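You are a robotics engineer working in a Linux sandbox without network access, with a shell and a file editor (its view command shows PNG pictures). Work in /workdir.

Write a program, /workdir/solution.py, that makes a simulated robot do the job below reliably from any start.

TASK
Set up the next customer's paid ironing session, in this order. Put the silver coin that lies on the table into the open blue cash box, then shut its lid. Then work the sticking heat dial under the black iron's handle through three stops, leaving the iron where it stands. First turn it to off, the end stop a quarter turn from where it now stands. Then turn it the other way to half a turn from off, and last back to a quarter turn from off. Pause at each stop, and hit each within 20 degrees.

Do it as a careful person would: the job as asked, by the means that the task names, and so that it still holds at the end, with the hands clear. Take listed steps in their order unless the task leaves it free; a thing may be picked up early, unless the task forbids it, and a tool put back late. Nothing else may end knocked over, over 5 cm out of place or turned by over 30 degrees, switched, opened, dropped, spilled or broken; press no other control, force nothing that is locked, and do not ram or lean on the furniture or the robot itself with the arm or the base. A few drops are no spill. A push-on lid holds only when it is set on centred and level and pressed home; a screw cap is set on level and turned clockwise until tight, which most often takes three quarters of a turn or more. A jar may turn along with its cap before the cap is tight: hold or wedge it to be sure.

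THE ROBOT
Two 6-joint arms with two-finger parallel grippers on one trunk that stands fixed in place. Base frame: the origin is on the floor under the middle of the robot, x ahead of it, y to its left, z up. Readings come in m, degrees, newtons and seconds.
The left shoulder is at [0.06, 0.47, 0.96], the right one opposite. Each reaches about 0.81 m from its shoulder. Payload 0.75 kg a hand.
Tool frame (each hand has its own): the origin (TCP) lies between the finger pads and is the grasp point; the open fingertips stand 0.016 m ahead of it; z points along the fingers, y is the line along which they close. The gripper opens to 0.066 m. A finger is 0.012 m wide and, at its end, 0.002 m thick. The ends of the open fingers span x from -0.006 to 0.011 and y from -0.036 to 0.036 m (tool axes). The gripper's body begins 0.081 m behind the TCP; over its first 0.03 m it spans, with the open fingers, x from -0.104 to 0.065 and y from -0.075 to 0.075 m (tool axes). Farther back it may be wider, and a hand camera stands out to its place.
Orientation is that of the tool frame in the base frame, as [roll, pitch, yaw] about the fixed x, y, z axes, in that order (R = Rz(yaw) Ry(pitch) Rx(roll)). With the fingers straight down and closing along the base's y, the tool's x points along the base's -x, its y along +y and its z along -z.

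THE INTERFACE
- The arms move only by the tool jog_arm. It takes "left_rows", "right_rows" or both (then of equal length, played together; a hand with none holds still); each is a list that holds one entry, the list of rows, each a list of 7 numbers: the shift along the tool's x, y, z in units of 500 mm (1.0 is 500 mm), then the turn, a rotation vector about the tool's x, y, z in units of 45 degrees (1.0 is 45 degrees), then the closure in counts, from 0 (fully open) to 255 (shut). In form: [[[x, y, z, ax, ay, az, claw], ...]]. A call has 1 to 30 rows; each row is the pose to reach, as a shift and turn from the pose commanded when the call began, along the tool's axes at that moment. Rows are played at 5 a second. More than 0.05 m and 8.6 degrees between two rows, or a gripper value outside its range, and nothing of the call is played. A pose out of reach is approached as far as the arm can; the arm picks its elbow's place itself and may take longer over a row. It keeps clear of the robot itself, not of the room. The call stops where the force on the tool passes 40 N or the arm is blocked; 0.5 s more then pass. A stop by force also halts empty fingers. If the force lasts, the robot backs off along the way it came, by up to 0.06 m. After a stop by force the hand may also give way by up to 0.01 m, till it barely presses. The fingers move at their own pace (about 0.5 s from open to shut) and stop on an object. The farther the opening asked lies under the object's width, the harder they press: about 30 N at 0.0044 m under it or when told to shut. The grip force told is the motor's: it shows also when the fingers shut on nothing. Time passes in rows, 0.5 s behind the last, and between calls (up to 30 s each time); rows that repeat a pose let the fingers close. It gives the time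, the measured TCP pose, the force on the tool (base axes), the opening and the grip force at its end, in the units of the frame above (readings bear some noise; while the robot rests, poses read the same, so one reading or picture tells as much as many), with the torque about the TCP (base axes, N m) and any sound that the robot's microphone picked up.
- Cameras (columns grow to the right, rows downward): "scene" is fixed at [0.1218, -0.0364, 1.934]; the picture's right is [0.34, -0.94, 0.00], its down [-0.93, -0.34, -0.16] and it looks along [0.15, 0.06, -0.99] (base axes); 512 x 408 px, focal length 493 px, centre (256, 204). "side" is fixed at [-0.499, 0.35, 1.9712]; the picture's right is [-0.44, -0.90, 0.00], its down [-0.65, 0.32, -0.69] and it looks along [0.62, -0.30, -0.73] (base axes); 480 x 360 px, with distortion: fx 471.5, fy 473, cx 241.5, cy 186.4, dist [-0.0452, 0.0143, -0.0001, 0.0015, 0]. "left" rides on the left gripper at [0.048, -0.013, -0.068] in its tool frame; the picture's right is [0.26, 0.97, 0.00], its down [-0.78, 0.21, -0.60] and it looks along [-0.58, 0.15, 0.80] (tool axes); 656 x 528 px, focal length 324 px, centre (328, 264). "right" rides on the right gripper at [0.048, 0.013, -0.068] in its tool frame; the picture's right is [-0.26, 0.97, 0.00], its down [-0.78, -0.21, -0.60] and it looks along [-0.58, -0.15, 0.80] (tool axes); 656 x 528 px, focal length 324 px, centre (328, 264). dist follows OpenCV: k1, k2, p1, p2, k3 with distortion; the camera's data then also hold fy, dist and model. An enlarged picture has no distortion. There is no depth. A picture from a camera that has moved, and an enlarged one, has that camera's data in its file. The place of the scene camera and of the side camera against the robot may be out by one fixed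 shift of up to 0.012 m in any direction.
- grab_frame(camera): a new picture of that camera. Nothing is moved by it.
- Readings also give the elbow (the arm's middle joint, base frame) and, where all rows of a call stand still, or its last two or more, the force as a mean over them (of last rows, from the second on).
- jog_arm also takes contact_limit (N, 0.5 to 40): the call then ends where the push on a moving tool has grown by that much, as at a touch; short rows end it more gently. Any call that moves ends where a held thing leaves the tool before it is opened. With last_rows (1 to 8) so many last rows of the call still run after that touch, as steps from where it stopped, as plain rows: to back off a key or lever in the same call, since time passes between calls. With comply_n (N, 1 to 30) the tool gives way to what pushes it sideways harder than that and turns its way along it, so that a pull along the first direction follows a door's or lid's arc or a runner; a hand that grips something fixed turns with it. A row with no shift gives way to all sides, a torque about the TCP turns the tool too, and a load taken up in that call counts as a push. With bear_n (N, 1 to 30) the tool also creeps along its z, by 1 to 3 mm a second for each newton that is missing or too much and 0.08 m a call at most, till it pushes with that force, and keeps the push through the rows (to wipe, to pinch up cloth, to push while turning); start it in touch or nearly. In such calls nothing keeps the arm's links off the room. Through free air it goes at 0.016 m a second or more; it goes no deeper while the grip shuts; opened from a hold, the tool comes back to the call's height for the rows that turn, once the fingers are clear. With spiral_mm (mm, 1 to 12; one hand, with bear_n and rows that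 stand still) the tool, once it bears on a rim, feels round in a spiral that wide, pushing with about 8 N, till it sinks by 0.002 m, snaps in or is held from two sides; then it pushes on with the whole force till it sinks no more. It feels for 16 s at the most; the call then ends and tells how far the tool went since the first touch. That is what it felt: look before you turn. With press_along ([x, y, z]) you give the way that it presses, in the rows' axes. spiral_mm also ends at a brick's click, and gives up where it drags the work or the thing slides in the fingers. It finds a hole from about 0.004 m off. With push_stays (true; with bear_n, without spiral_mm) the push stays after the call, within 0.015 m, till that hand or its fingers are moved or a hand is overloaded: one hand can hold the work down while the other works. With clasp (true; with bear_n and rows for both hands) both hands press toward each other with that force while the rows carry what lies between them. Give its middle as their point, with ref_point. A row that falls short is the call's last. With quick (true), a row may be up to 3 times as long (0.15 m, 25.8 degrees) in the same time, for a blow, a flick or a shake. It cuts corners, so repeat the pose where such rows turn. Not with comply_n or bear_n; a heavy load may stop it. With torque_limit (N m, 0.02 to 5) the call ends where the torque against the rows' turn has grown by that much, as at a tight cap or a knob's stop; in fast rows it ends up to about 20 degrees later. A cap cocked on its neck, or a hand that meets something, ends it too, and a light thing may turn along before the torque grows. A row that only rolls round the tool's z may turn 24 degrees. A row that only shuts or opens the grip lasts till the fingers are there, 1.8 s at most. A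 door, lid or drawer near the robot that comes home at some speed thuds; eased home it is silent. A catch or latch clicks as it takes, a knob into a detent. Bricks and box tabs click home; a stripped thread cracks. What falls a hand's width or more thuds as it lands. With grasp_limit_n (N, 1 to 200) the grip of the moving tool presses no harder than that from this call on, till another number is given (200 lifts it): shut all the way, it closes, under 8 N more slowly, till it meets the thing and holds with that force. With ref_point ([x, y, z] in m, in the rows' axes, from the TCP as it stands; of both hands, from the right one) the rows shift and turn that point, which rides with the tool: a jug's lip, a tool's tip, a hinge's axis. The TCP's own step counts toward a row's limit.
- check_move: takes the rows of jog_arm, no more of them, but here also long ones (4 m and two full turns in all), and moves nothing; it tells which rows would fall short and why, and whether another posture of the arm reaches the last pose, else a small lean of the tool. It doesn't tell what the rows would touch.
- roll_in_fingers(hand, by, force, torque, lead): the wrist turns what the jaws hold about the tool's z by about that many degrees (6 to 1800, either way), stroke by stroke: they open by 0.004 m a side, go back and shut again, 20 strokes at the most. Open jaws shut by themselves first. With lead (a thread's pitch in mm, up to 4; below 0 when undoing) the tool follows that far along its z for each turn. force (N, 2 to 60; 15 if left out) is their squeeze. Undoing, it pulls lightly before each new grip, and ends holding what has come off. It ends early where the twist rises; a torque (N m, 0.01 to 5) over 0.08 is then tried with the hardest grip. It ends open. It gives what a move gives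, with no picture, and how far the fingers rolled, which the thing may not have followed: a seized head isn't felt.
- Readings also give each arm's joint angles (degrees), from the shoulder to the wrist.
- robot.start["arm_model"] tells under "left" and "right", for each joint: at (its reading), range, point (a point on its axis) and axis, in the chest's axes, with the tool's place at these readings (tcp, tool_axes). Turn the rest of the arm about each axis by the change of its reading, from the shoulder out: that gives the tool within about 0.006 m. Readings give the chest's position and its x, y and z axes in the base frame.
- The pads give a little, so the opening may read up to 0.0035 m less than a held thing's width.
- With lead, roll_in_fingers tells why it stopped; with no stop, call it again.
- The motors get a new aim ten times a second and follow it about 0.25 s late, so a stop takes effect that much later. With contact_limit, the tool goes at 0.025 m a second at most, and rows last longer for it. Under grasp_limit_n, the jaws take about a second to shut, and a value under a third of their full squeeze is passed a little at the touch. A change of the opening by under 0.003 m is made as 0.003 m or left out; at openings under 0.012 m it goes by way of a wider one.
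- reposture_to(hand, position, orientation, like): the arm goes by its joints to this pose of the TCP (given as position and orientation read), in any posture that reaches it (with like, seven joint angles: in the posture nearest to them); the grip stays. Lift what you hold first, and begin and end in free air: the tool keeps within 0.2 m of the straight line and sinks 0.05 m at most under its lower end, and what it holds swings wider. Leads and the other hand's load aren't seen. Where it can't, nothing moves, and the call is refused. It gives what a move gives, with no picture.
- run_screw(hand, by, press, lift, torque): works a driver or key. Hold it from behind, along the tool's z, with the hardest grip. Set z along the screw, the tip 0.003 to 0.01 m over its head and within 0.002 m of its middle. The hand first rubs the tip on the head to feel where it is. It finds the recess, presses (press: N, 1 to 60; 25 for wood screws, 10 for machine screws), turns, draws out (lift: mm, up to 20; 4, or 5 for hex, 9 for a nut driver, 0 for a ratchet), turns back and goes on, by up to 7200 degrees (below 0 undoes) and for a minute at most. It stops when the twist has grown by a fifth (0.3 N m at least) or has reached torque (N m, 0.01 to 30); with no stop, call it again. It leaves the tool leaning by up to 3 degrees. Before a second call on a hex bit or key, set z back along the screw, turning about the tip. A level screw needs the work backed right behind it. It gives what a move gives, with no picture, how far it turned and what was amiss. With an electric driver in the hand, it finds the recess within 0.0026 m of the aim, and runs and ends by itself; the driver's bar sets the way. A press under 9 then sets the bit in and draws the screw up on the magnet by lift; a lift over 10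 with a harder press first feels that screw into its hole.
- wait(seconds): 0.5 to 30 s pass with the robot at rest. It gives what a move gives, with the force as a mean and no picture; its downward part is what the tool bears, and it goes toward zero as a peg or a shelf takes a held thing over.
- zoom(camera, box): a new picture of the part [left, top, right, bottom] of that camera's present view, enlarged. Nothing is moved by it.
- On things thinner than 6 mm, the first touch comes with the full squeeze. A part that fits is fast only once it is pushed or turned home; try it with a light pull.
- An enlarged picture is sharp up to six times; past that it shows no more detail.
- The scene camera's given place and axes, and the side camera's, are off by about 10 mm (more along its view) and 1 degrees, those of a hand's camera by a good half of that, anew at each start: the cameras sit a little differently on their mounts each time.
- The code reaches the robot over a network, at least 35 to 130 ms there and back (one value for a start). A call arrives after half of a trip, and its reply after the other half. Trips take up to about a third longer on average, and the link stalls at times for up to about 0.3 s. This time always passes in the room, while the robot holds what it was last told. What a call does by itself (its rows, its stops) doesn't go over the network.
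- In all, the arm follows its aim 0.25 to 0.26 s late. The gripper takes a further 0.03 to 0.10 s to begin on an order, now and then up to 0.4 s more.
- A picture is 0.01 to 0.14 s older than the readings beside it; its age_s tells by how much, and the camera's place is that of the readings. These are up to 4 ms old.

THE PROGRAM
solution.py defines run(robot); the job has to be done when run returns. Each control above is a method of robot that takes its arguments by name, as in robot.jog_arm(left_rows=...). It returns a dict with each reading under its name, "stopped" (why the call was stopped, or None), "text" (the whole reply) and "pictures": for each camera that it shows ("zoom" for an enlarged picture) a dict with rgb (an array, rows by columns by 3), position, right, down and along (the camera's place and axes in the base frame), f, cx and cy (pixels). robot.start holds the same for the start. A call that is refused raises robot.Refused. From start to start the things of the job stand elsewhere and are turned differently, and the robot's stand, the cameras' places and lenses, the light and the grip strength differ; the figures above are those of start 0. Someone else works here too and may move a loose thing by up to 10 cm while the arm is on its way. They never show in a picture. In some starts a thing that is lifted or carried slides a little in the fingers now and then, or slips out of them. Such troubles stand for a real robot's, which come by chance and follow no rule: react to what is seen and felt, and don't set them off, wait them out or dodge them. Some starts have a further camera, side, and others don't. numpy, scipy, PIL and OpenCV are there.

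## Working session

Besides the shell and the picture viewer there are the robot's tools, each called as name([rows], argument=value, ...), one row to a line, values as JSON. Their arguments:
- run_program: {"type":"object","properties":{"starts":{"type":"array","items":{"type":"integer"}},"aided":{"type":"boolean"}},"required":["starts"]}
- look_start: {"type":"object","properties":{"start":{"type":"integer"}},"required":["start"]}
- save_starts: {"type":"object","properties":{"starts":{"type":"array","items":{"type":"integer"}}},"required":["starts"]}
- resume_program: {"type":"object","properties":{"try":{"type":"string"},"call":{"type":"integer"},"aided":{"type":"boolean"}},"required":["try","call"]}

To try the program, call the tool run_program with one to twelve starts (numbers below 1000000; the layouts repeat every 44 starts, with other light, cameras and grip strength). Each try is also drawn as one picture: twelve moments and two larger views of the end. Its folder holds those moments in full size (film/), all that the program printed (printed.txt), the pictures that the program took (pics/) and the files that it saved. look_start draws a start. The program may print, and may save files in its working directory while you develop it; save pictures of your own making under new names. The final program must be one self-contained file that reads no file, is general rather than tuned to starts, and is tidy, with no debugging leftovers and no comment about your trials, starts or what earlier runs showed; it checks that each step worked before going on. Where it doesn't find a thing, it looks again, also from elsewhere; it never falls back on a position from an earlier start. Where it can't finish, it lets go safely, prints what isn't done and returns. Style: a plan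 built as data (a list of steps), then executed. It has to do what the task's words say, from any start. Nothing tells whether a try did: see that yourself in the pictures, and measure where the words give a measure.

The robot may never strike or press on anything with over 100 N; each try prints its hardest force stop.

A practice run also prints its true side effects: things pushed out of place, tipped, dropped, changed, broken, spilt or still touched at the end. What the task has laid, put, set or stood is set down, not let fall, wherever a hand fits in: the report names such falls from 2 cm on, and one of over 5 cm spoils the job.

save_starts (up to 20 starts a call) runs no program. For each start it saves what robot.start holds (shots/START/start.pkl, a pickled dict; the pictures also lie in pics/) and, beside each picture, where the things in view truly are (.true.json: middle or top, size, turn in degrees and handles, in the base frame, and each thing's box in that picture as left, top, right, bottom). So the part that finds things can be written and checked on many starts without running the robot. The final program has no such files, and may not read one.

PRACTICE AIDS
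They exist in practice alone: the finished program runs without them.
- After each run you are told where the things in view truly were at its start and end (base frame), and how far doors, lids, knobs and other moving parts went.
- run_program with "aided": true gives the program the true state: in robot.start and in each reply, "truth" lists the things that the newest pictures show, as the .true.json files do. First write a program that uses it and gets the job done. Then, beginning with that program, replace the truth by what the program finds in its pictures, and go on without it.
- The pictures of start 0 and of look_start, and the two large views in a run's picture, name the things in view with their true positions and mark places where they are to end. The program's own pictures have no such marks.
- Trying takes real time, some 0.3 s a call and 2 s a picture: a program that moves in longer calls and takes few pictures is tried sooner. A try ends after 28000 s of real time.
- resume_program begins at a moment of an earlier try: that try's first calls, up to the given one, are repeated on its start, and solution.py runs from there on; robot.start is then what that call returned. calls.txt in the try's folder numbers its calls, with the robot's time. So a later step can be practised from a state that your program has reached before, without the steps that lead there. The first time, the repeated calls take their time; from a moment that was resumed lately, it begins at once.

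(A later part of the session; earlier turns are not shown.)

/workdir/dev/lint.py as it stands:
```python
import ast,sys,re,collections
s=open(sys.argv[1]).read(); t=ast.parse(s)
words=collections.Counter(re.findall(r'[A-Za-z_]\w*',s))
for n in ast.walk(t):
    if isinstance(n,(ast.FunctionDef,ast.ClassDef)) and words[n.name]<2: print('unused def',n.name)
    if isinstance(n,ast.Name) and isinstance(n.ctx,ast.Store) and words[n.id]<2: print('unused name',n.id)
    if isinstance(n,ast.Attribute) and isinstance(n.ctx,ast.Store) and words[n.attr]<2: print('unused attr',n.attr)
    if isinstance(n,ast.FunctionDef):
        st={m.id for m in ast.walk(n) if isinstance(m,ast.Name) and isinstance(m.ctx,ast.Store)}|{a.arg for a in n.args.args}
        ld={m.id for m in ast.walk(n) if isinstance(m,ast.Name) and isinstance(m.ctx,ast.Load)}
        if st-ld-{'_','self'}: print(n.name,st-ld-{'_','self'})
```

View /tmp/s1024.png

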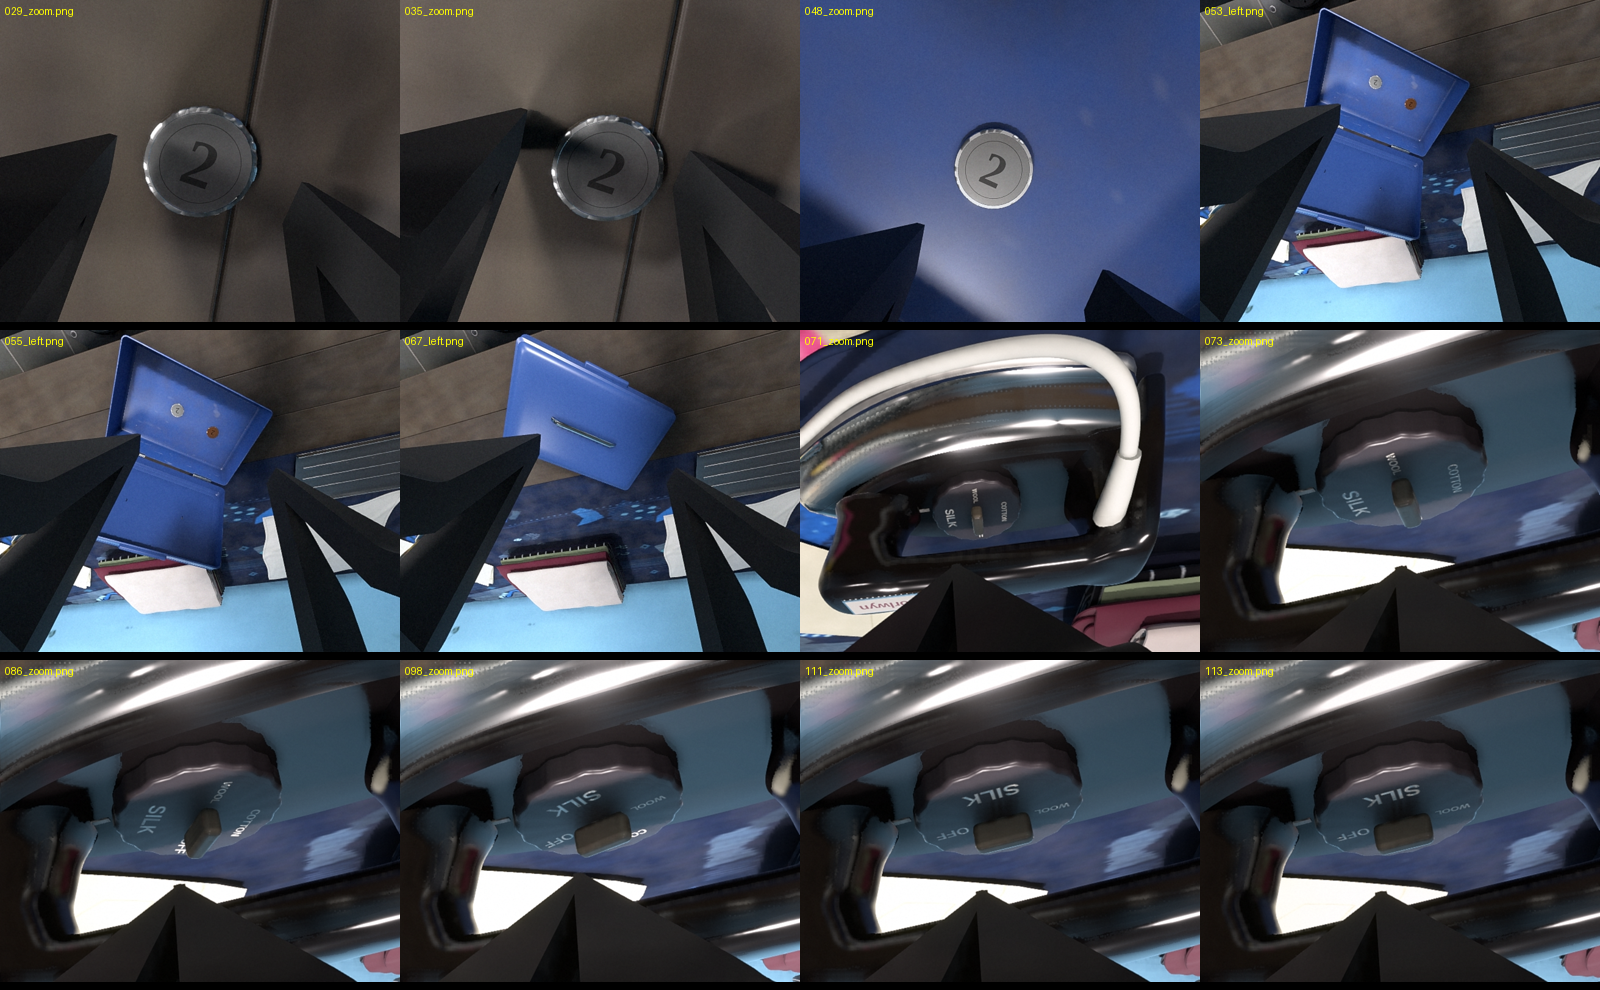

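run_program(starts=[1036,1037,1038,1039,1040,1041,1042,1043,1044,1045])

```text
start 1036: the program ran to its end; ended at 425 s after 226 calls; force stops 0; side effects: none; picture: runs/064_start1036/film.png
truly, at the start (base frame, m): coin middle [0.302, 0.08, 0.781], turned 27.0 degrees; cash box middle [0.38, 0.258, 0.806], turned 168.0 degrees; cash box lid middle [0.353, 0.131, 0.914], turned to 105.0 degrees (shut 0.0, open 105.0); iron's heat dial middle [0.606, -0.266, 0.832], turned to 90.0 degrees (shut 0.0, open 270.0); coin middle [0.435, 0.241, 0.785], turned 177.0 degrees
truly, at the end (base frame, m): coin middle [0.384, 0.255, 0.785], turned 138.0 degrees; cash box middle [0.38, 0.258, 0.806], turned 168.0 degrees; cash box lid middle [0.38, 0.26, 0.856], turned to -0.0 degrees (shut 0.0, open 105.0); iron's heat dial middle [0.606, -0.266, 0.832], turned to 83.9 degrees (shut 0.0, open 270.0)
truly, parts that move: cash box lid turns from 0 (shut) to 105 (open) degrees: 105 at the start, -0 to 105 on the way, -0 at the end; iron's heat dial turns from 0 (shut) to 270 (open) degrees: 90 at the start, 1.3 to 178.3 on the way, 83.9 at the end
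Done.

start 1037: the program ran to its end; ended at 294 s after 180 calls; force stops 0; side effects: none; picture: runs/064_start1037/film.png
truly, at the start (base frame, m): coin middle [0.284, -0.05, 0.781], turned -37.0 degrees; cash box middle [0.361, 0.234, 0.806], turned -39.0 degrees; cash box lid middle [0.444, 0.334, 0.914], turned to 105.0 degrees (shut 0.0, open 105.0); iron's heat dial middle [0.564, -0.192, 0.832], turned to 90.0 degrees (shut 0.0, open 270.0); coin middle [0.32, 0.274, 0.785], turned -30.0 degrees
truly, at the end (base frame, m): coin middle [0.361, 0.233, 0.785], turned -68.0 degrees; cash box middle [0.361, 0.234, 0.806], turned -39.0 degrees; cash box lid middle [0.36, 0.232, 0.856], turned to -0.0 degrees (shut 0.0, open 105.0); iron's heat dial middle [0.564, -0.192, 0.832], turned to 89.4 degrees (shut 0.0, open 270.0)
truly, parts that move: cash box lid turns from 0 (shut) to 105 (open) degrees: 105 at the start, -0 to 105 on the way, -0 at the end; iron's heat dial turns from 0 (shut) to 270 (open) degrees: 90 at the start, -0 to 179.7 on the way, 89.4 at the end
Done.

start 1038: the program ran to its end; ended at 420 s after 220 calls; force stops 0; side effects: none; picture: runs/064_start1038/film.png
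truly, at the start (base frame, m): coin middle [0.292, 0.035, 0.781], turned 87.0 degrees; cash box middle [0.399, 0.224, 0.806], turned 95.0 degrees; cash box lid middle [0.27, 0.212, 0.914], turned to 105.0 degrees (shut 0.0, open 105.0); iron's heat dial middle [0.545, -0.135, 0.832], turned to 90.0 degrees (shut 0.0, open 270.0); coin middle [0.399, 0.166, 0.785], turned 104.0 degrees; iron middle [0.545, -0.12, 0.834], turned 88.0 degrees
truly, at the end (base frame, m): coin middle [0.392, 0.219, 0.785], turned 138.0 degrees; cash box middle [0.399, 0.224, 0.806], turned 95.0 degrees; cash box lid middle [0.401, 0.224, 0.856], turned to -0.0 degrees (shut 0.0, open 105.0); iron's heat dial middle [0.545, -0.135, 0.832], turned to 85.5 degrees (shut 0.0, open 270.0)
truly, parts that move: cash box lid turns from 0 (shut) to 105 (open) degrees: 105 at the start, -0 to 105 on the way, -0 at the end; iron's heat dial turns from 0 (shut) to 270 (open) degrees: 90 at the start, -0 to 181.1 on the way, 85.5 at the end
Done.

start 1039: the program ran to its end; ended at 292 s after 186 calls; force stops 0; side effects: none; picture: runs/064_start1039/film.png
truly, at the start (base frame, m): coin middle [0.412, -0.069, 0.781], turned 28.0 degrees; cash box middle [0.389, 0.337, 0.806], turned 83.0 degrees; cash box lid middle [0.26, 0.352, 0.914], turned to 105.0 degrees (shut 0.0, open 105.0); iron's heat dial middle [0.566, -0.21, 0.832], turned to 90.0 degrees (shut 0.0, open 270.0); coin middle [0.377, 0.281, 0.785], turned 92.0 degrees
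truly, at the end (base frame, m): coin middle [0.384, 0.337, 0.785], turned 61.0 degrees; cash box middle [0.389, 0.337, 0.806], turned 83.0 degrees; cash box lid middle [0.391, 0.337, 0.856], turned to -0.0 degrees (shut 0.0, open 105.0); iron's heat dial middle [0.566, -0.21, 0.832], turned to 89.9 degrees (shut 0.0, open 270.0)
truly, parts that move: cash box lid turns from 0 (shut) to 105 (open) degrees: 105 at the start, -0 to 105 on the way, -0 at the end; iron's heat dial turns from 0 (shut) to 270 (open) degrees: 90 at the start, 0.2 to 180.5 on the way, 89.9 at the end
Done.

start 1040: the program ran to its end; ended at 284 s after 179 calls; force stops 0; side effects: none; picture: runs/064_start1040/film.png
truly, at the start (base frame, m): coin middle [0.466, -0.05, 0.781], turned -51.0 degrees; cash box middle [0.406, 0.225, 0.806], turned 2.0 degrees; cash box lid middle [0.401, 0.355, 0.914], turned to 105.0 degrees (shut 0.0, open 105.0); iron's heat dial middle [0.627, -0.247, 0.832], turned to 90.0 degrees (shut 0.0, open 270.0); coin middle [0.349, 0.228, 0.785], turned 11.0 degrees
truly, at the end (base frame, m): coin middle [0.399, 0.218, 0.785], turned -52.0 degrees; cash box middle [0.406, 0.225, 0.806], turned 2.0 degrees; cash box lid middle [0.406, 0.223, 0.856], turned to -0.0 degrees (shut 0.0, open 105.0); iron's heat dial middle [0.627, -0.247, 0.832], turned to 84.0 degrees (shut 0.0, open 270.0)
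truly, parts that move: cash box lid turns from 0 (shut) to 105 (open) degrees: 105 at the start, -0 to 105 on the way, -0 at the end; iron's heat dial turns from 0 (shut) to 270 (open) degrees: 90 at the start, 1.9 to 182.7 on the way, 84 at the end
Trying to put the coin into the cash box: the coin is not where it was.
Done.

start 1041: the program ran to its end; ended at 306 s after 184 calls; force stops 0; side effects: none; picture: runs/064_start1041/film.png
truly, at the start (base frame, m): coin middle [0.386, -0.013, 0.781], turned -79.0 degrees; cash box middle [0.357, 0.277, 0.806], turned -49.0 degrees; cash box lid middle [0.455, 0.362, 0.914], turned to 105.0 degrees (shut 0.0, open 105.0); iron's heat dial middle [0.586, -0.164, 0.832], turned to 90.0 degrees (shut 0.0, open 270.0); coin middle [0.323, 0.324, 0.785], turned -40.0 degrees
truly, at the end (base frame, m): coin middle [0.351, 0.28, 0.785], turned -132.0 degrees; cash box middle [0.357, 0.277, 0.806], turned -49.0 degrees; cash box lid middle [0.355, 0.276, 0.856], turned to -0.0 degrees (shut 0.0, open 105.0); iron's heat dial middle [0.587, -0.163, 0.832], turned to 87.0 degrees (shut 0.0, open 270.0)
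truly, parts that move: cash box lid turns from 0 (shut) to 105 (open) degrees: 105 at the start, -0 to 105 on the way, -0 at the end; iron's heat dial turns from 0 (shut) to 270 (open) degrees: 90 at the start, 0 to 181.6 on the way, 87 at the end
Trying to put the coin into the cash box: the coin is not where it was.
Done.

start 1042: the program ran to its end; ended at 300 s after 184 calls; force stops 0; side effects: none; picture: runs/064_start1042/film.png
truly, at the start (base frame, m): coin middle [0.423, -0.099, 0.781], turned 61.0 degrees; cash box middle [0.38, 0.254, 0.806], turned -65.0 degrees; cash box lid middle [0.498, 0.308, 0.914], turned to 105.0 degrees (shut 0.0, open 105.0); iron's heat dial middle [0.6, -0.313, 0.832], turned to 90.0 degrees (shut 0.0, open 270.0); coin middle [0.361, 0.308, 0.785], turned -56.0 degrees
truly, at the end (base frame, m): coin middle [0.38, 0.234, 0.785], turned 2.0 degrees; cash box middle [0.38, 0.254, 0.806], turned -65.0 degrees; cash box lid middle [0.378, 0.253, 0.856], turned to -0.0 degrees (shut 0.0, open 105.0); iron's heat dial middle [0.618, -0.311, 0.832], turned to 91.6 degrees (shut 0.0, open 270.0)
truly, parts that move: cash box lid turns from 0 (shut) to 105 (open) degrees: 105 at the start, -0 to 105 on the way, -0 at the end; iron's heat dial turns from 0 (shut) to 270 (open) degrees: 90 at the start, 0.9 to 186.4 on the way, 91.6 at the end
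Done.

start 1043: the program ran to its end; ended at 283 s after 171 calls; force stops 0; side effects: none; picture: runs/064_start1043/film.png
truly, at the start (base frame, m): coin middle [0.317, 0.048, 0.781], turned 109.0 degrees; cash box middle [0.456, 0.182, 0.806], turned -70.0 degrees; cash box lid middle [0.578, 0.227, 0.914], turned to 105.0 degrees (shut 0.0, open 105.0); iron's heat dial middle [0.59, -0.343, 0.832], turned to 90.0 degrees (shut 0.0, open 270.0); coin middle [0.441, 0.238, 0.785], turned -60.0 degrees
truly, at the end (base frame, m): coin middle [0.459, 0.156, 0.785], turned 78.0 degrees; cash box middle [0.456, 0.182, 0.806], turned -70.0 degrees; cash box lid middle [0.454, 0.181, 0.856], turned to -0.0 degrees (shut 0.0, open 105.0); iron's heat dial middle [0.591, -0.343, 0.832], turned to 88.3 degrees (shut 0.0, open 270.0)
truly, parts that move: cash box lid turns from 0 (shut) to 105 (open) degrees: 105 at the start, -0 to 105 on the way, -0 at the end; iron's heat dial turns from 0 (shut) to 270 (open) degrees: 90 at the start, -0 to 180.5 on the way, 88.3 at the end
Done.

start 1044: the program ran to its end; ended at 295 s after 176 calls; force stops 0; side effects: none; picture: runs/064_start1044/film.png
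truly, at the start (base frame, m): coin middle [0.444, 0.08, 0.781], turned 34.0 degrees; cash box middle [0.354, 0.358, 0.806], turned -108.0 degrees; cash box lid middle [0.478, 0.319, 0.914], turned to 105.0 degrees (shut 0.0, open 105.0); iron's heat dial middle [0.574, -0.254, 0.832], turned to 90.0 degrees (shut 0.0, open 270.0); coin middle [0.376, 0.411, 0.785], turned -98.0 degrees
truly, at the end (base frame, m): coin middle [0.348, 0.337, 0.785], turned -87.0 degrees; cash box middle [0.354, 0.358, 0.806], turned -108.0 degrees; cash box lid middle [0.352, 0.359, 0.856], turned to -0.0 degrees (shut 0.0, open 105.0); iron's heat dial middle [0.574, -0.254, 0.832], turned to 85.9 degrees (shut 0.0, open 270.0); coin middle [0.376, 0.411, 0.785], turned -98.0 degrees
truly, parts that move: cash box lid turns from 0 (shut) to 105 (open) degrees: 105 at the start, -0 to 105 on the way, -0 at the end; iron's heat dial turns from 0 (shut) to 270 (open) degrees: 90 at the start, -0 to 181.1 on the way, 85.9 at the end
Done.

start 1045: the program ran to its end; ended at 358 s after 212 calls; force stops 0; side effects: none; picture: runs/064_start1045/film.png
truly, at the start (base frame, m): coin middle [0.411, -0.096, 0.781], turned -19.0 degrees; cash box middle [0.432, 0.098, 0.806], turned -60.0 degrees; cash box lid middle [0.545, 0.163, 0.914], turned to 105.0 degrees (shut 0.0, open 105.0); iron's heat dial middle [0.611, -0.235, 0.832], turned to 90.0 degrees (shut 0.0, open 270.0); coin middle [0.408, 0.15, 0.785], turned -51.0 degrees
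truly, at the end (base frame, m): coin middle [0.424, 0.096, 0.785], turned -24.0 degrees; cash box middle [0.432, 0.098, 0.806], turned -60.0 degrees; cash box lid middle [0.43, 0.097, 0.856], turned to -0.0 degrees (shut 0.0, open 105.0); iron's heat dial middle [0.612, -0.235, 0.832], turned to 85.8 degrees (shut 0.0, open 270.0)
truly, parts that move: cash box lid turns from 0 (shut) to 105 (open) degrees: 105 at the start, -0 to 105 on the way, -0 at the end; iron's heat dial turns from 0 (shut) to 270 (open) degrees: 90 at the start, -0 to 175.7 on the way, 85.8 at the end
Done.
```

run_program(starts=[1046,1047,1048,1049,1050,1051,1052,1053,1054,1055])

```text
start 1046: the program ran to its end; ended at 342 s after 202 calls; force stops 0; side effects: none; picture: runs/065_start1046/film.png
truly, at the start (base frame, m): coin middle [0.418, -0.183, 0.781], turned -174.0 degrees; cash box middle [0.412, 0.159, 0.806], turned 83.0 degrees; cash box lid middle [0.283, 0.174, 0.914], turned to 105.0 degrees (shut 0.0, open 105.0); iron's heat dial middle [0.571, -0.268, 0.832], turned to 90.0 degrees (shut 0.0, open 270.0); coin middle [0.4, 0.103, 0.785], turned 93.0 degrees
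truly, at the end (base frame, m): coin middle [0.405, 0.135, 0.785], turned -154.0 degrees; cash box middle [0.412, 0.159, 0.806], turned 83.0 degrees; cash box lid middle [0.414, 0.159, 0.856], turned to -0.0 degrees (shut 0.0, open 105.0); iron's heat dial middle [0.571, -0.268, 0.832], turned to 85.0 degrees (shut 0.0, open 270.0)
truly, parts that move: cash box lid turns from 0 (shut) to 105 (open) degrees: 105 at the start, -0 to 105 on the way, -0 at the end; iron's heat dial turns from 0 (shut) to 270 (open) degrees: 90 at the start, -0 to 177.9 on the way, 85 at the end
Done.

start 1047: the program ran to its end; ended at 445 s after 233 calls; force stops 0; side effects: none; picture: runs/065_start1047/film.png
truly, at the start (base frame, m): coin middle [0.474, 0.088, 0.781], turned -170.0 degrees; cash box middle [0.338, 0.23, 0.806], turned -105.0 degrees; cash box lid middle [0.464, 0.197, 0.914], turned to 105.0 degrees (shut 0.0, open 105.0); iron's heat dial middle [0.628, -0.166, 0.832], turned to 90.0 degrees (shut 0.0, open 270.0); coin middle [0.358, 0.284, 0.785], turned -96.0 degrees; iron rest middle [0.56, 0.6, 0.793], turned -90.0 degrees
truly, at the end (base frame, m): coin middle [0.328, 0.211, 0.785], turned 97.0 degrees; cash box middle [0.338, 0.23, 0.806], turned -105.0 degrees; cash box lid middle [0.336, 0.231, 0.856], turned to -0.0 degrees (shut 0.0, open 105.0); iron's heat dial middle [0.628, -0.166, 0.832], turned to 89.1 degrees (shut 0.0, open 270.0)
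truly, parts that move: cash box lid turns from 0 (shut) to 105 (open) degrees: 105 at the start, -0 to 105 on the way, -0 at the end; iron's heat dial turns from 0 (shut) to 270 (open) degrees: 90 at the start, -0 to 179.5 on the way, 89.1 at the end
Done.

start 1048: the program ran to its end; ended at 296 s after 192 calls; force stops 0; side effects: none; picture: runs/065_start1048/film.png
truly, at the start (base frame, m): coin middle [0.383, -0.082, 0.781], turned 66.0 degrees; cash box middle [0.385, 0.277, 0.806], turned 85.0 degrees; cash box lid middle [0.255, 0.287, 0.914], turned to 105.0 degrees (shut 0.0, open 105.0); iron's heat dial middle [0.586, -0.231, 0.832], turned to 90.0 degrees (shut 0.0, open 270.0); coin middle [0.375, 0.22, 0.785], turned 95.0 degrees
truly, at the end (base frame, m): coin middle [0.384, 0.273, 0.785], turned 95.0 degrees; cash box middle [0.385, 0.277, 0.806], turned 85.0 degrees; cash box lid middle [0.387, 0.277, 0.856], turned to -0.0 degrees (shut 0.0, open 105.0); iron's heat dial middle [0.593, -0.227, 0.832], turned to 97.0 degrees (shut 0.0, open 270.0)
truly, parts that move: cash box lid turns from 0 (shut) to 105 (open) degrees: 105 at the start, -0 to 105 on the way, -0 at the end; iron's heat dial turns from 0 (shut) to 270 (open) degrees: 90 at the start, 0.6 to 182.7 on the way, 97 at the end
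Done.

start 1049: the program ran to its end; ended at 316 s after 189 calls; force stops 0; side effects: none; picture: runs/065_start1049/film.png
truly, at the start (base frame, m): coin middle [0.311, -0.174, 0.781], turned 43.0 degrees; cash box middle [0.383, 0.144, 0.806], turned 41.0 degrees; cash box lid middle [0.297, 0.242, 0.914], turned to 105.0 degrees (shut 0.0, open 105.0); iron's heat dial middle [0.59, -0.322, 0.832], turned to 90.0 degrees (shut 0.0, open 270.0); coin middle [0.336, 0.11, 0.785], turned 51.0 degrees
truly, at the end (base frame, m): coin middle [0.37, 0.16, 0.785], turned 63.0 degrees; cash box middle [0.383, 0.144, 0.806], turned 41.0 degrees; cash box lid middle [0.384, 0.142, 0.856], turned to -0.0 degrees (shut 0.0, open 105.0); iron's heat dial middle [0.591, -0.322, 0.832], turned to 86.4 degrees (shut 0.0, open 270.0)
truly, parts that move: cash box lid turns from 0 (shut) to 105 (open) degrees: 105 at the start, -0 to 105 on the way, -0 at the end; iron's heat dial turns from 0 (shut) to 270 (open) degrees: 90 at the start, 1.4 to 178.4 on the way, 86.4 at the end
Done.

start 1050: the program ran to its end; ended at 318 s after 191 calls; force stops 0; side effects: none; picture: runs/065_start1050/film.png
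truly, at the start (base frame, m): coin middle [0.317, 0.016, 0.781], turned 174.0 degrees; cash box middle [0.345, 0.314, 0.806], turned -112.0 degrees; cash box lid middle [0.465, 0.264, 0.914], turned to 105.0 degrees (shut 0.0, open 105.0); iron's heat dial middle [0.616, -0.236, 0.832], turned to 90.0 degrees (shut 0.0, open 270.0); coin middle [0.372, 0.365, 0.785], turned -103.0 degrees; iron rest middle [0.56, 0.55, 0.793], turned -90.0 degrees
truly, at the end (base frame, m): coin middle [0.327, 0.289, 0.785], turned 162.0 degrees; cash box middle [0.345, 0.314, 0.806], turned -112.0 degrees; cash box lid middle [0.343, 0.315, 0.856], turned to -0.0 degrees (shut 0.0, open 105.0); iron's heat dial middle [0.617, -0.236, 0.832], turned to 87.3 degrees (shut 0.0, open 270.0)
truly, parts that move: cash box lid turns from 0 (shut) to 105 (open) degrees: 105 at the start, -0 to 105 on the way, -0 at the end; iron's heat dial turns from 0 (shut) to 270 (open) degrees: 90 at the start, -0 to 178.3 on the way, 87.3 at the end
Done.

start 1051: the program ran to its end; ended at 265 s after 170 calls; force stops 0; side effects: none; picture: runs/065_start1051/film.png
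truly, at the start (base frame, m): coin middle [0.366, -0.04, 0.781], turned 81.0 degrees; cash box middle [0.403, 0.137, 0.806], turned 5.0 degrees; cash box lid middle [0.391, 0.266, 0.914], turned to 105.0 degrees (shut 0.0, open 105.0); iron's heat dial middle [0.605, -0.197, 0.832], turned to 90.0 degrees (shut 0.0, open 270.0); coin middle [0.345, 0.137, 0.785], turned 15.0 degrees
truly, at the end (base frame, m): coin middle [0.401, 0.131, 0.785], turned 66.0 degrees; cash box middle [0.403, 0.137, 0.806], turned 5.0 degrees; cash box lid middle [0.403, 0.135, 0.856], turned to -0.0 degrees (shut 0.0, open 105.0); iron's heat dial middle [0.606, -0.197, 0.832], turned to 86.0 degrees (shut 0.0, open 270.0)
truly, parts that move: cash box lid turns from 0 (shut) to 105 (open) degrees: 105 at the start, -0 to 105 on the way, -0 at the end; iron's heat dial turns from 0 (shut) to 270 (open) degrees: 90 at the start, -0 to 177 on the way, 86 at the end
Done.

start 1052: the program ran to its end; ended at 303 s after 172 calls; force stops 0; side effects: none; picture: runs/065_start1052/film.png
truly, at the start (base frame, m): coin middle [0.371, -0.195, 0.781], turned 146.0 degrees; cash box middle [0.411, 0.05, 0.806], turned -163.0 degrees; cash box lid middle [0.449, -0.074, 0.914], turned to 105.0 degrees (shut 0.0, open 105.0); iron's heat dial middle [0.617, -0.327, 0.832], turned to 90.0 degrees (shut 0.0, open 270.0); coin middle [0.467, 0.062, 0.785], turned -154.0 degrees
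truly, at the end (base frame, m): coin middle [0.371, 0.036, 0.785], turned -129.0 degrees; cash box middle [0.411, 0.05, 0.806], turned -163.0 degrees; cash box lid middle [0.41, 0.052, 0.856], turned to -0.0 degrees (shut 0.0, open 105.0); iron's heat dial middle [0.622, -0.326, 0.832], turned to 88.7 degrees (shut 0.0, open 270.0)
truly, parts that move: cash box lid turns from 0 (shut) to 105 (open) degrees: 105 at the start, -0 to 105 on the way, -0 at the end; iron's heat dial turns from 0 (shut) to 270 (open) degrees: 90 at the start, 0 to 179.6 on the way, 88.7 at the end
Done.

start 1053: the program ran to its end; ended at 358 s after 209 calls; force stops 0; side effects: none; picture: runs/065_start1053/film.png
truly, at the start (base frame, m): coin middle [0.32, -0.159, 0.781], turned -114.0 degrees; cash box middle [0.324, 0.213, 0.806], turned -64.0 degrees; cash box lid middle [0.441, 0.27, 0.914], turned to 105.0 degrees (shut 0.0, open 105.0); iron's heat dial middle [0.57, -0.203, 0.832], turned to 90.0 degrees (shut 0.0, open 270.0); coin middle [0.304, 0.267, 0.785], turned -55.0 degrees
truly, at the end (base frame, m): coin middle [0.318, 0.201, 0.785], turned -116.0 degrees; cash box middle [0.324, 0.213, 0.806], turned -64.0 degrees; cash box lid middle [0.322, 0.212, 0.856], turned to -0.0 degrees (shut 0.0, open 105.0); iron's heat dial middle [0.571, -0.203, 0.832], turned to 88.0 degrees (shut 0.0, open 270.0)
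truly, parts that move: cash box lid turns from 0 (shut) to 105 (open) degrees: 105 at the start, -0 to 105 on the way, -0 at the end; iron's heat dial turns from 0 (shut) to 270 (open) degrees: 90 at the start, -0 to 180.9 on the way, 88 at the end
Trying to put the coin into the cash box: the left arm was stopped: stopped in row 18 (left hand): the held thing left the tool; the commanded pose is now the measured one.
Done.

start 1054: the program ran to its end; ended at 282 s after 172 calls; force stops 0; side effects: none; picture: runs/065_start1054/film.png
truly, at the start (base frame, m): coin middle [0.419, -0.098, 0.781], turned -82.0 degrees; cash box middle [0.359, 0.197, 0.806], turned -23.0 degrees; cash box lid middle [0.41, 0.316, 0.914], turned to 105.0 degrees (shut 0.0, open 105.0); iron's heat dial middle [0.572, -0.178, 0.832], turned to 90.0 degrees (shut 0.0, open 270.0); coin middle [0.308, 0.224, 0.785], turned -14.0 degrees; iron middle [0.581, -0.189, 0.834], turned -53.0 degrees
truly, at the end (base frame, m): coin middle [0.36, 0.197, 0.785], turned -106.0 degrees; cash box middle [0.359, 0.197, 0.806], turned -23.0 degrees; cash box lid middle [0.358, 0.195, 0.856], turned to -0.0 degrees (shut 0.0, open 105.0); iron's heat dial middle [0.575, -0.176, 0.832], turned to 90.2 degrees (shut 0.0, open 270.0)
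truly, parts that move: cash box lid turns from 0 (shut) to 105 (open) degrees: 105 at the start, -0 to 105 on the way, -0 at the end; iron's heat dial turns from 0 (shut) to 270 (open) degrees: 90 at the start, 0 to 181.6 on the way, 90.2 at the end
Done.

start 1055: the program ran to its end; ended at 275 s after 172 calls; force stops 0; side effects: none; picture: runs/065_start1055/film.png
truly, at the start (base frame, m): coin middle [0.348, -0.146, 0.781], turned -12.0 degrees; cash box middle [0.387, 0.14, 0.806], turned 7.0 degrees; cash box lid middle [0.372, 0.269, 0.914], turned to 105.0 degrees (shut 0.0, open 105.0); iron's heat dial middle [0.583, -0.232, 0.832], turned to 90.0 degrees (shut 0.0, open 270.0); coin middle [0.329, 0.138, 0.785], turned 16.0 degrees
truly, at the end (base frame, m): coin middle [0.387, 0.139, 0.785], turned -2.0 degrees; cash box middle [0.387, 0.14, 0.806], turned 7.0 degrees; cash box lid middle [0.387, 0.138, 0.856], turned to -0.0 degrees (shut 0.0, open 105.0); iron's heat dial middle [0.585, -0.231, 0.832], turned to 86.4 degrees (shut 0.0, open 270.0)
truly, parts that move: cash box lid turns from 0 (shut) to 105 (open) degrees: 105 at the start, -0 to 105 on the way, -0 at the end; iron's heat dial turns from 0 (shut) to 270 (open) degrees: 90 at the start, -0 to 179.9 on the way, 86.4 at the end
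Done.
```

```bash
cd /workdir && md5sum solution.py runs/065_start1055/solution.py runs/062_start1012/solution.py && python3 dev/lint.py solution.py; awk 'length>120' solution.py; grep -nE "open\(|truth|pickle|log\(|dump\(" solution.py; echo "--- slips"; grep -lE "left the tool|slipped" runs/06[2-5]_start*/printed.txt; echo "--- not done"; grep -H "Not done" runs/06[2-5]_start*/printed.txt; echo "--- done"; grep -lx "Done." runs/06[2-5]_start*/printed.txt | wc -l
```

```text
254815d6b8cdc08ccd70cd22ade7506b  solution.py
254815d6b8cdc08ccd70cd22ade7506b  runs/065_start1055/solution.py
254815d6b8cdc08ccd70cd22ade7506b  runs/062_start1012/solution.py
216:    lights = [np.log(picture["rgb"].max(2) + 10.0) for picture in pictures]
644:    logs = np.log(plan + 1)
685:    grey = blur(np.log(view.rgb.mean(2) + 5.0), max(0.00007 / pixel, 0.6))
774:    slopes = gradient(np.log(rgb + 15.0), sigma)
790:    return np.clip(np.maximum((np.log(b * b / (r * g)) / 2 - 0.2) / 0.2, (b - 200) / 30 * (b >= r)), 0, 1)
918:    white, tint = np.sqrt(smooth.min(2) / 275), np.log(smooth.max(2) / smooth.min(2))
1190:    def see_box_open(self):
--- slips
runs/062_start1013/printed.txt
runs/062_start1020/printed.txt
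runs/062_start1022/printed.txt
runs/062_start1023/printed.txt
runs/063_start1028/printed.txt
runs/063_start1029/printed.txt
runs/063_start1032/printed.txt
runs/065_start1053/printed.txt
--- not done
runs/062_start1012/printed.txt:Not done: find the cash box open; put the coin into the cash box; shut the lid; turn the dial to off; turn the dial to half a turn from off; turn the dial back to a quarter turn from off; take the hands clear.
--- done
43
```

View /workdir/runs/065_start1053/film.png

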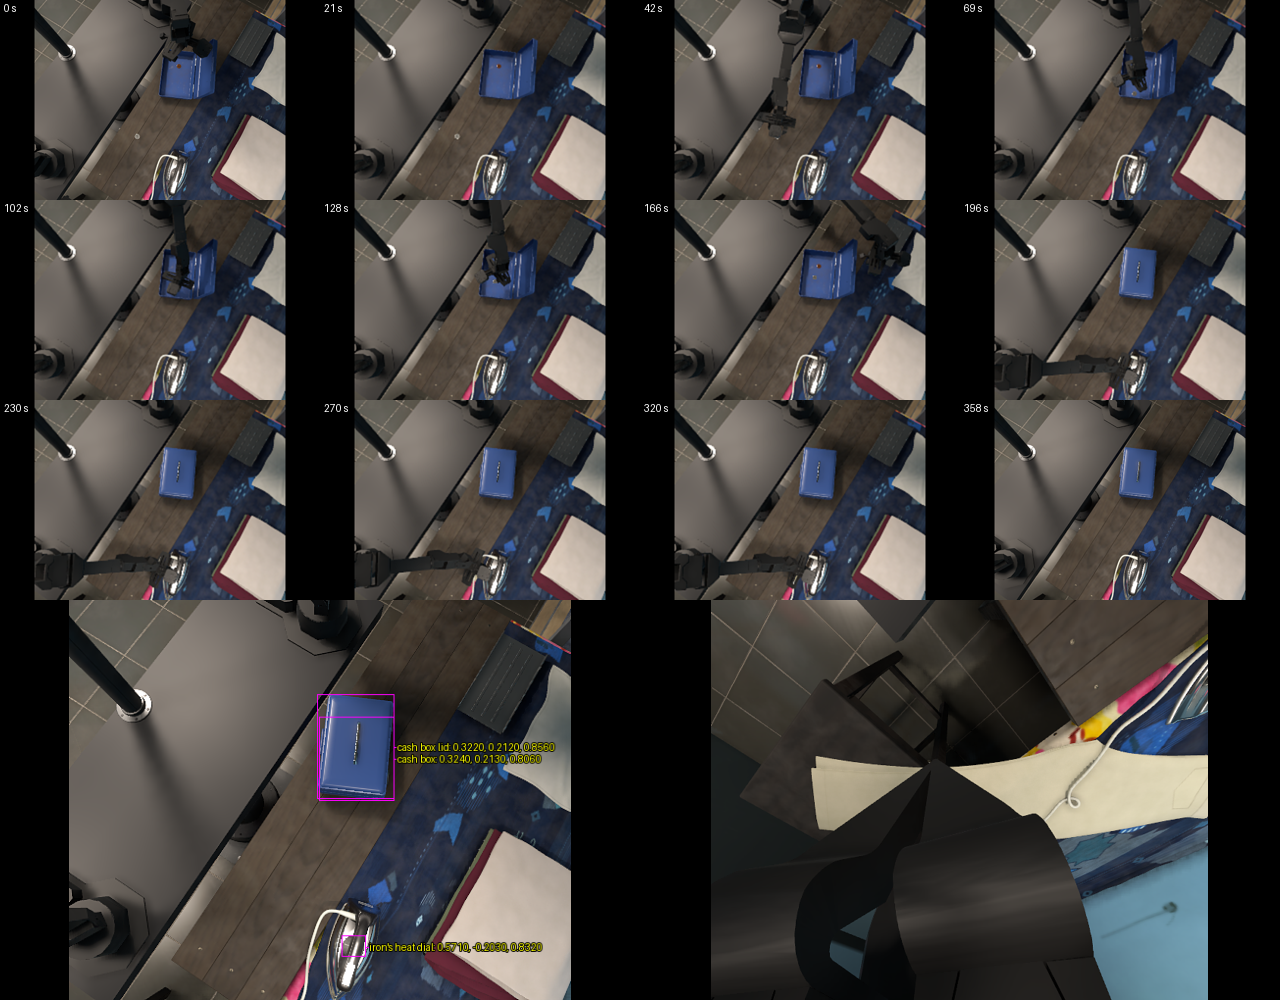

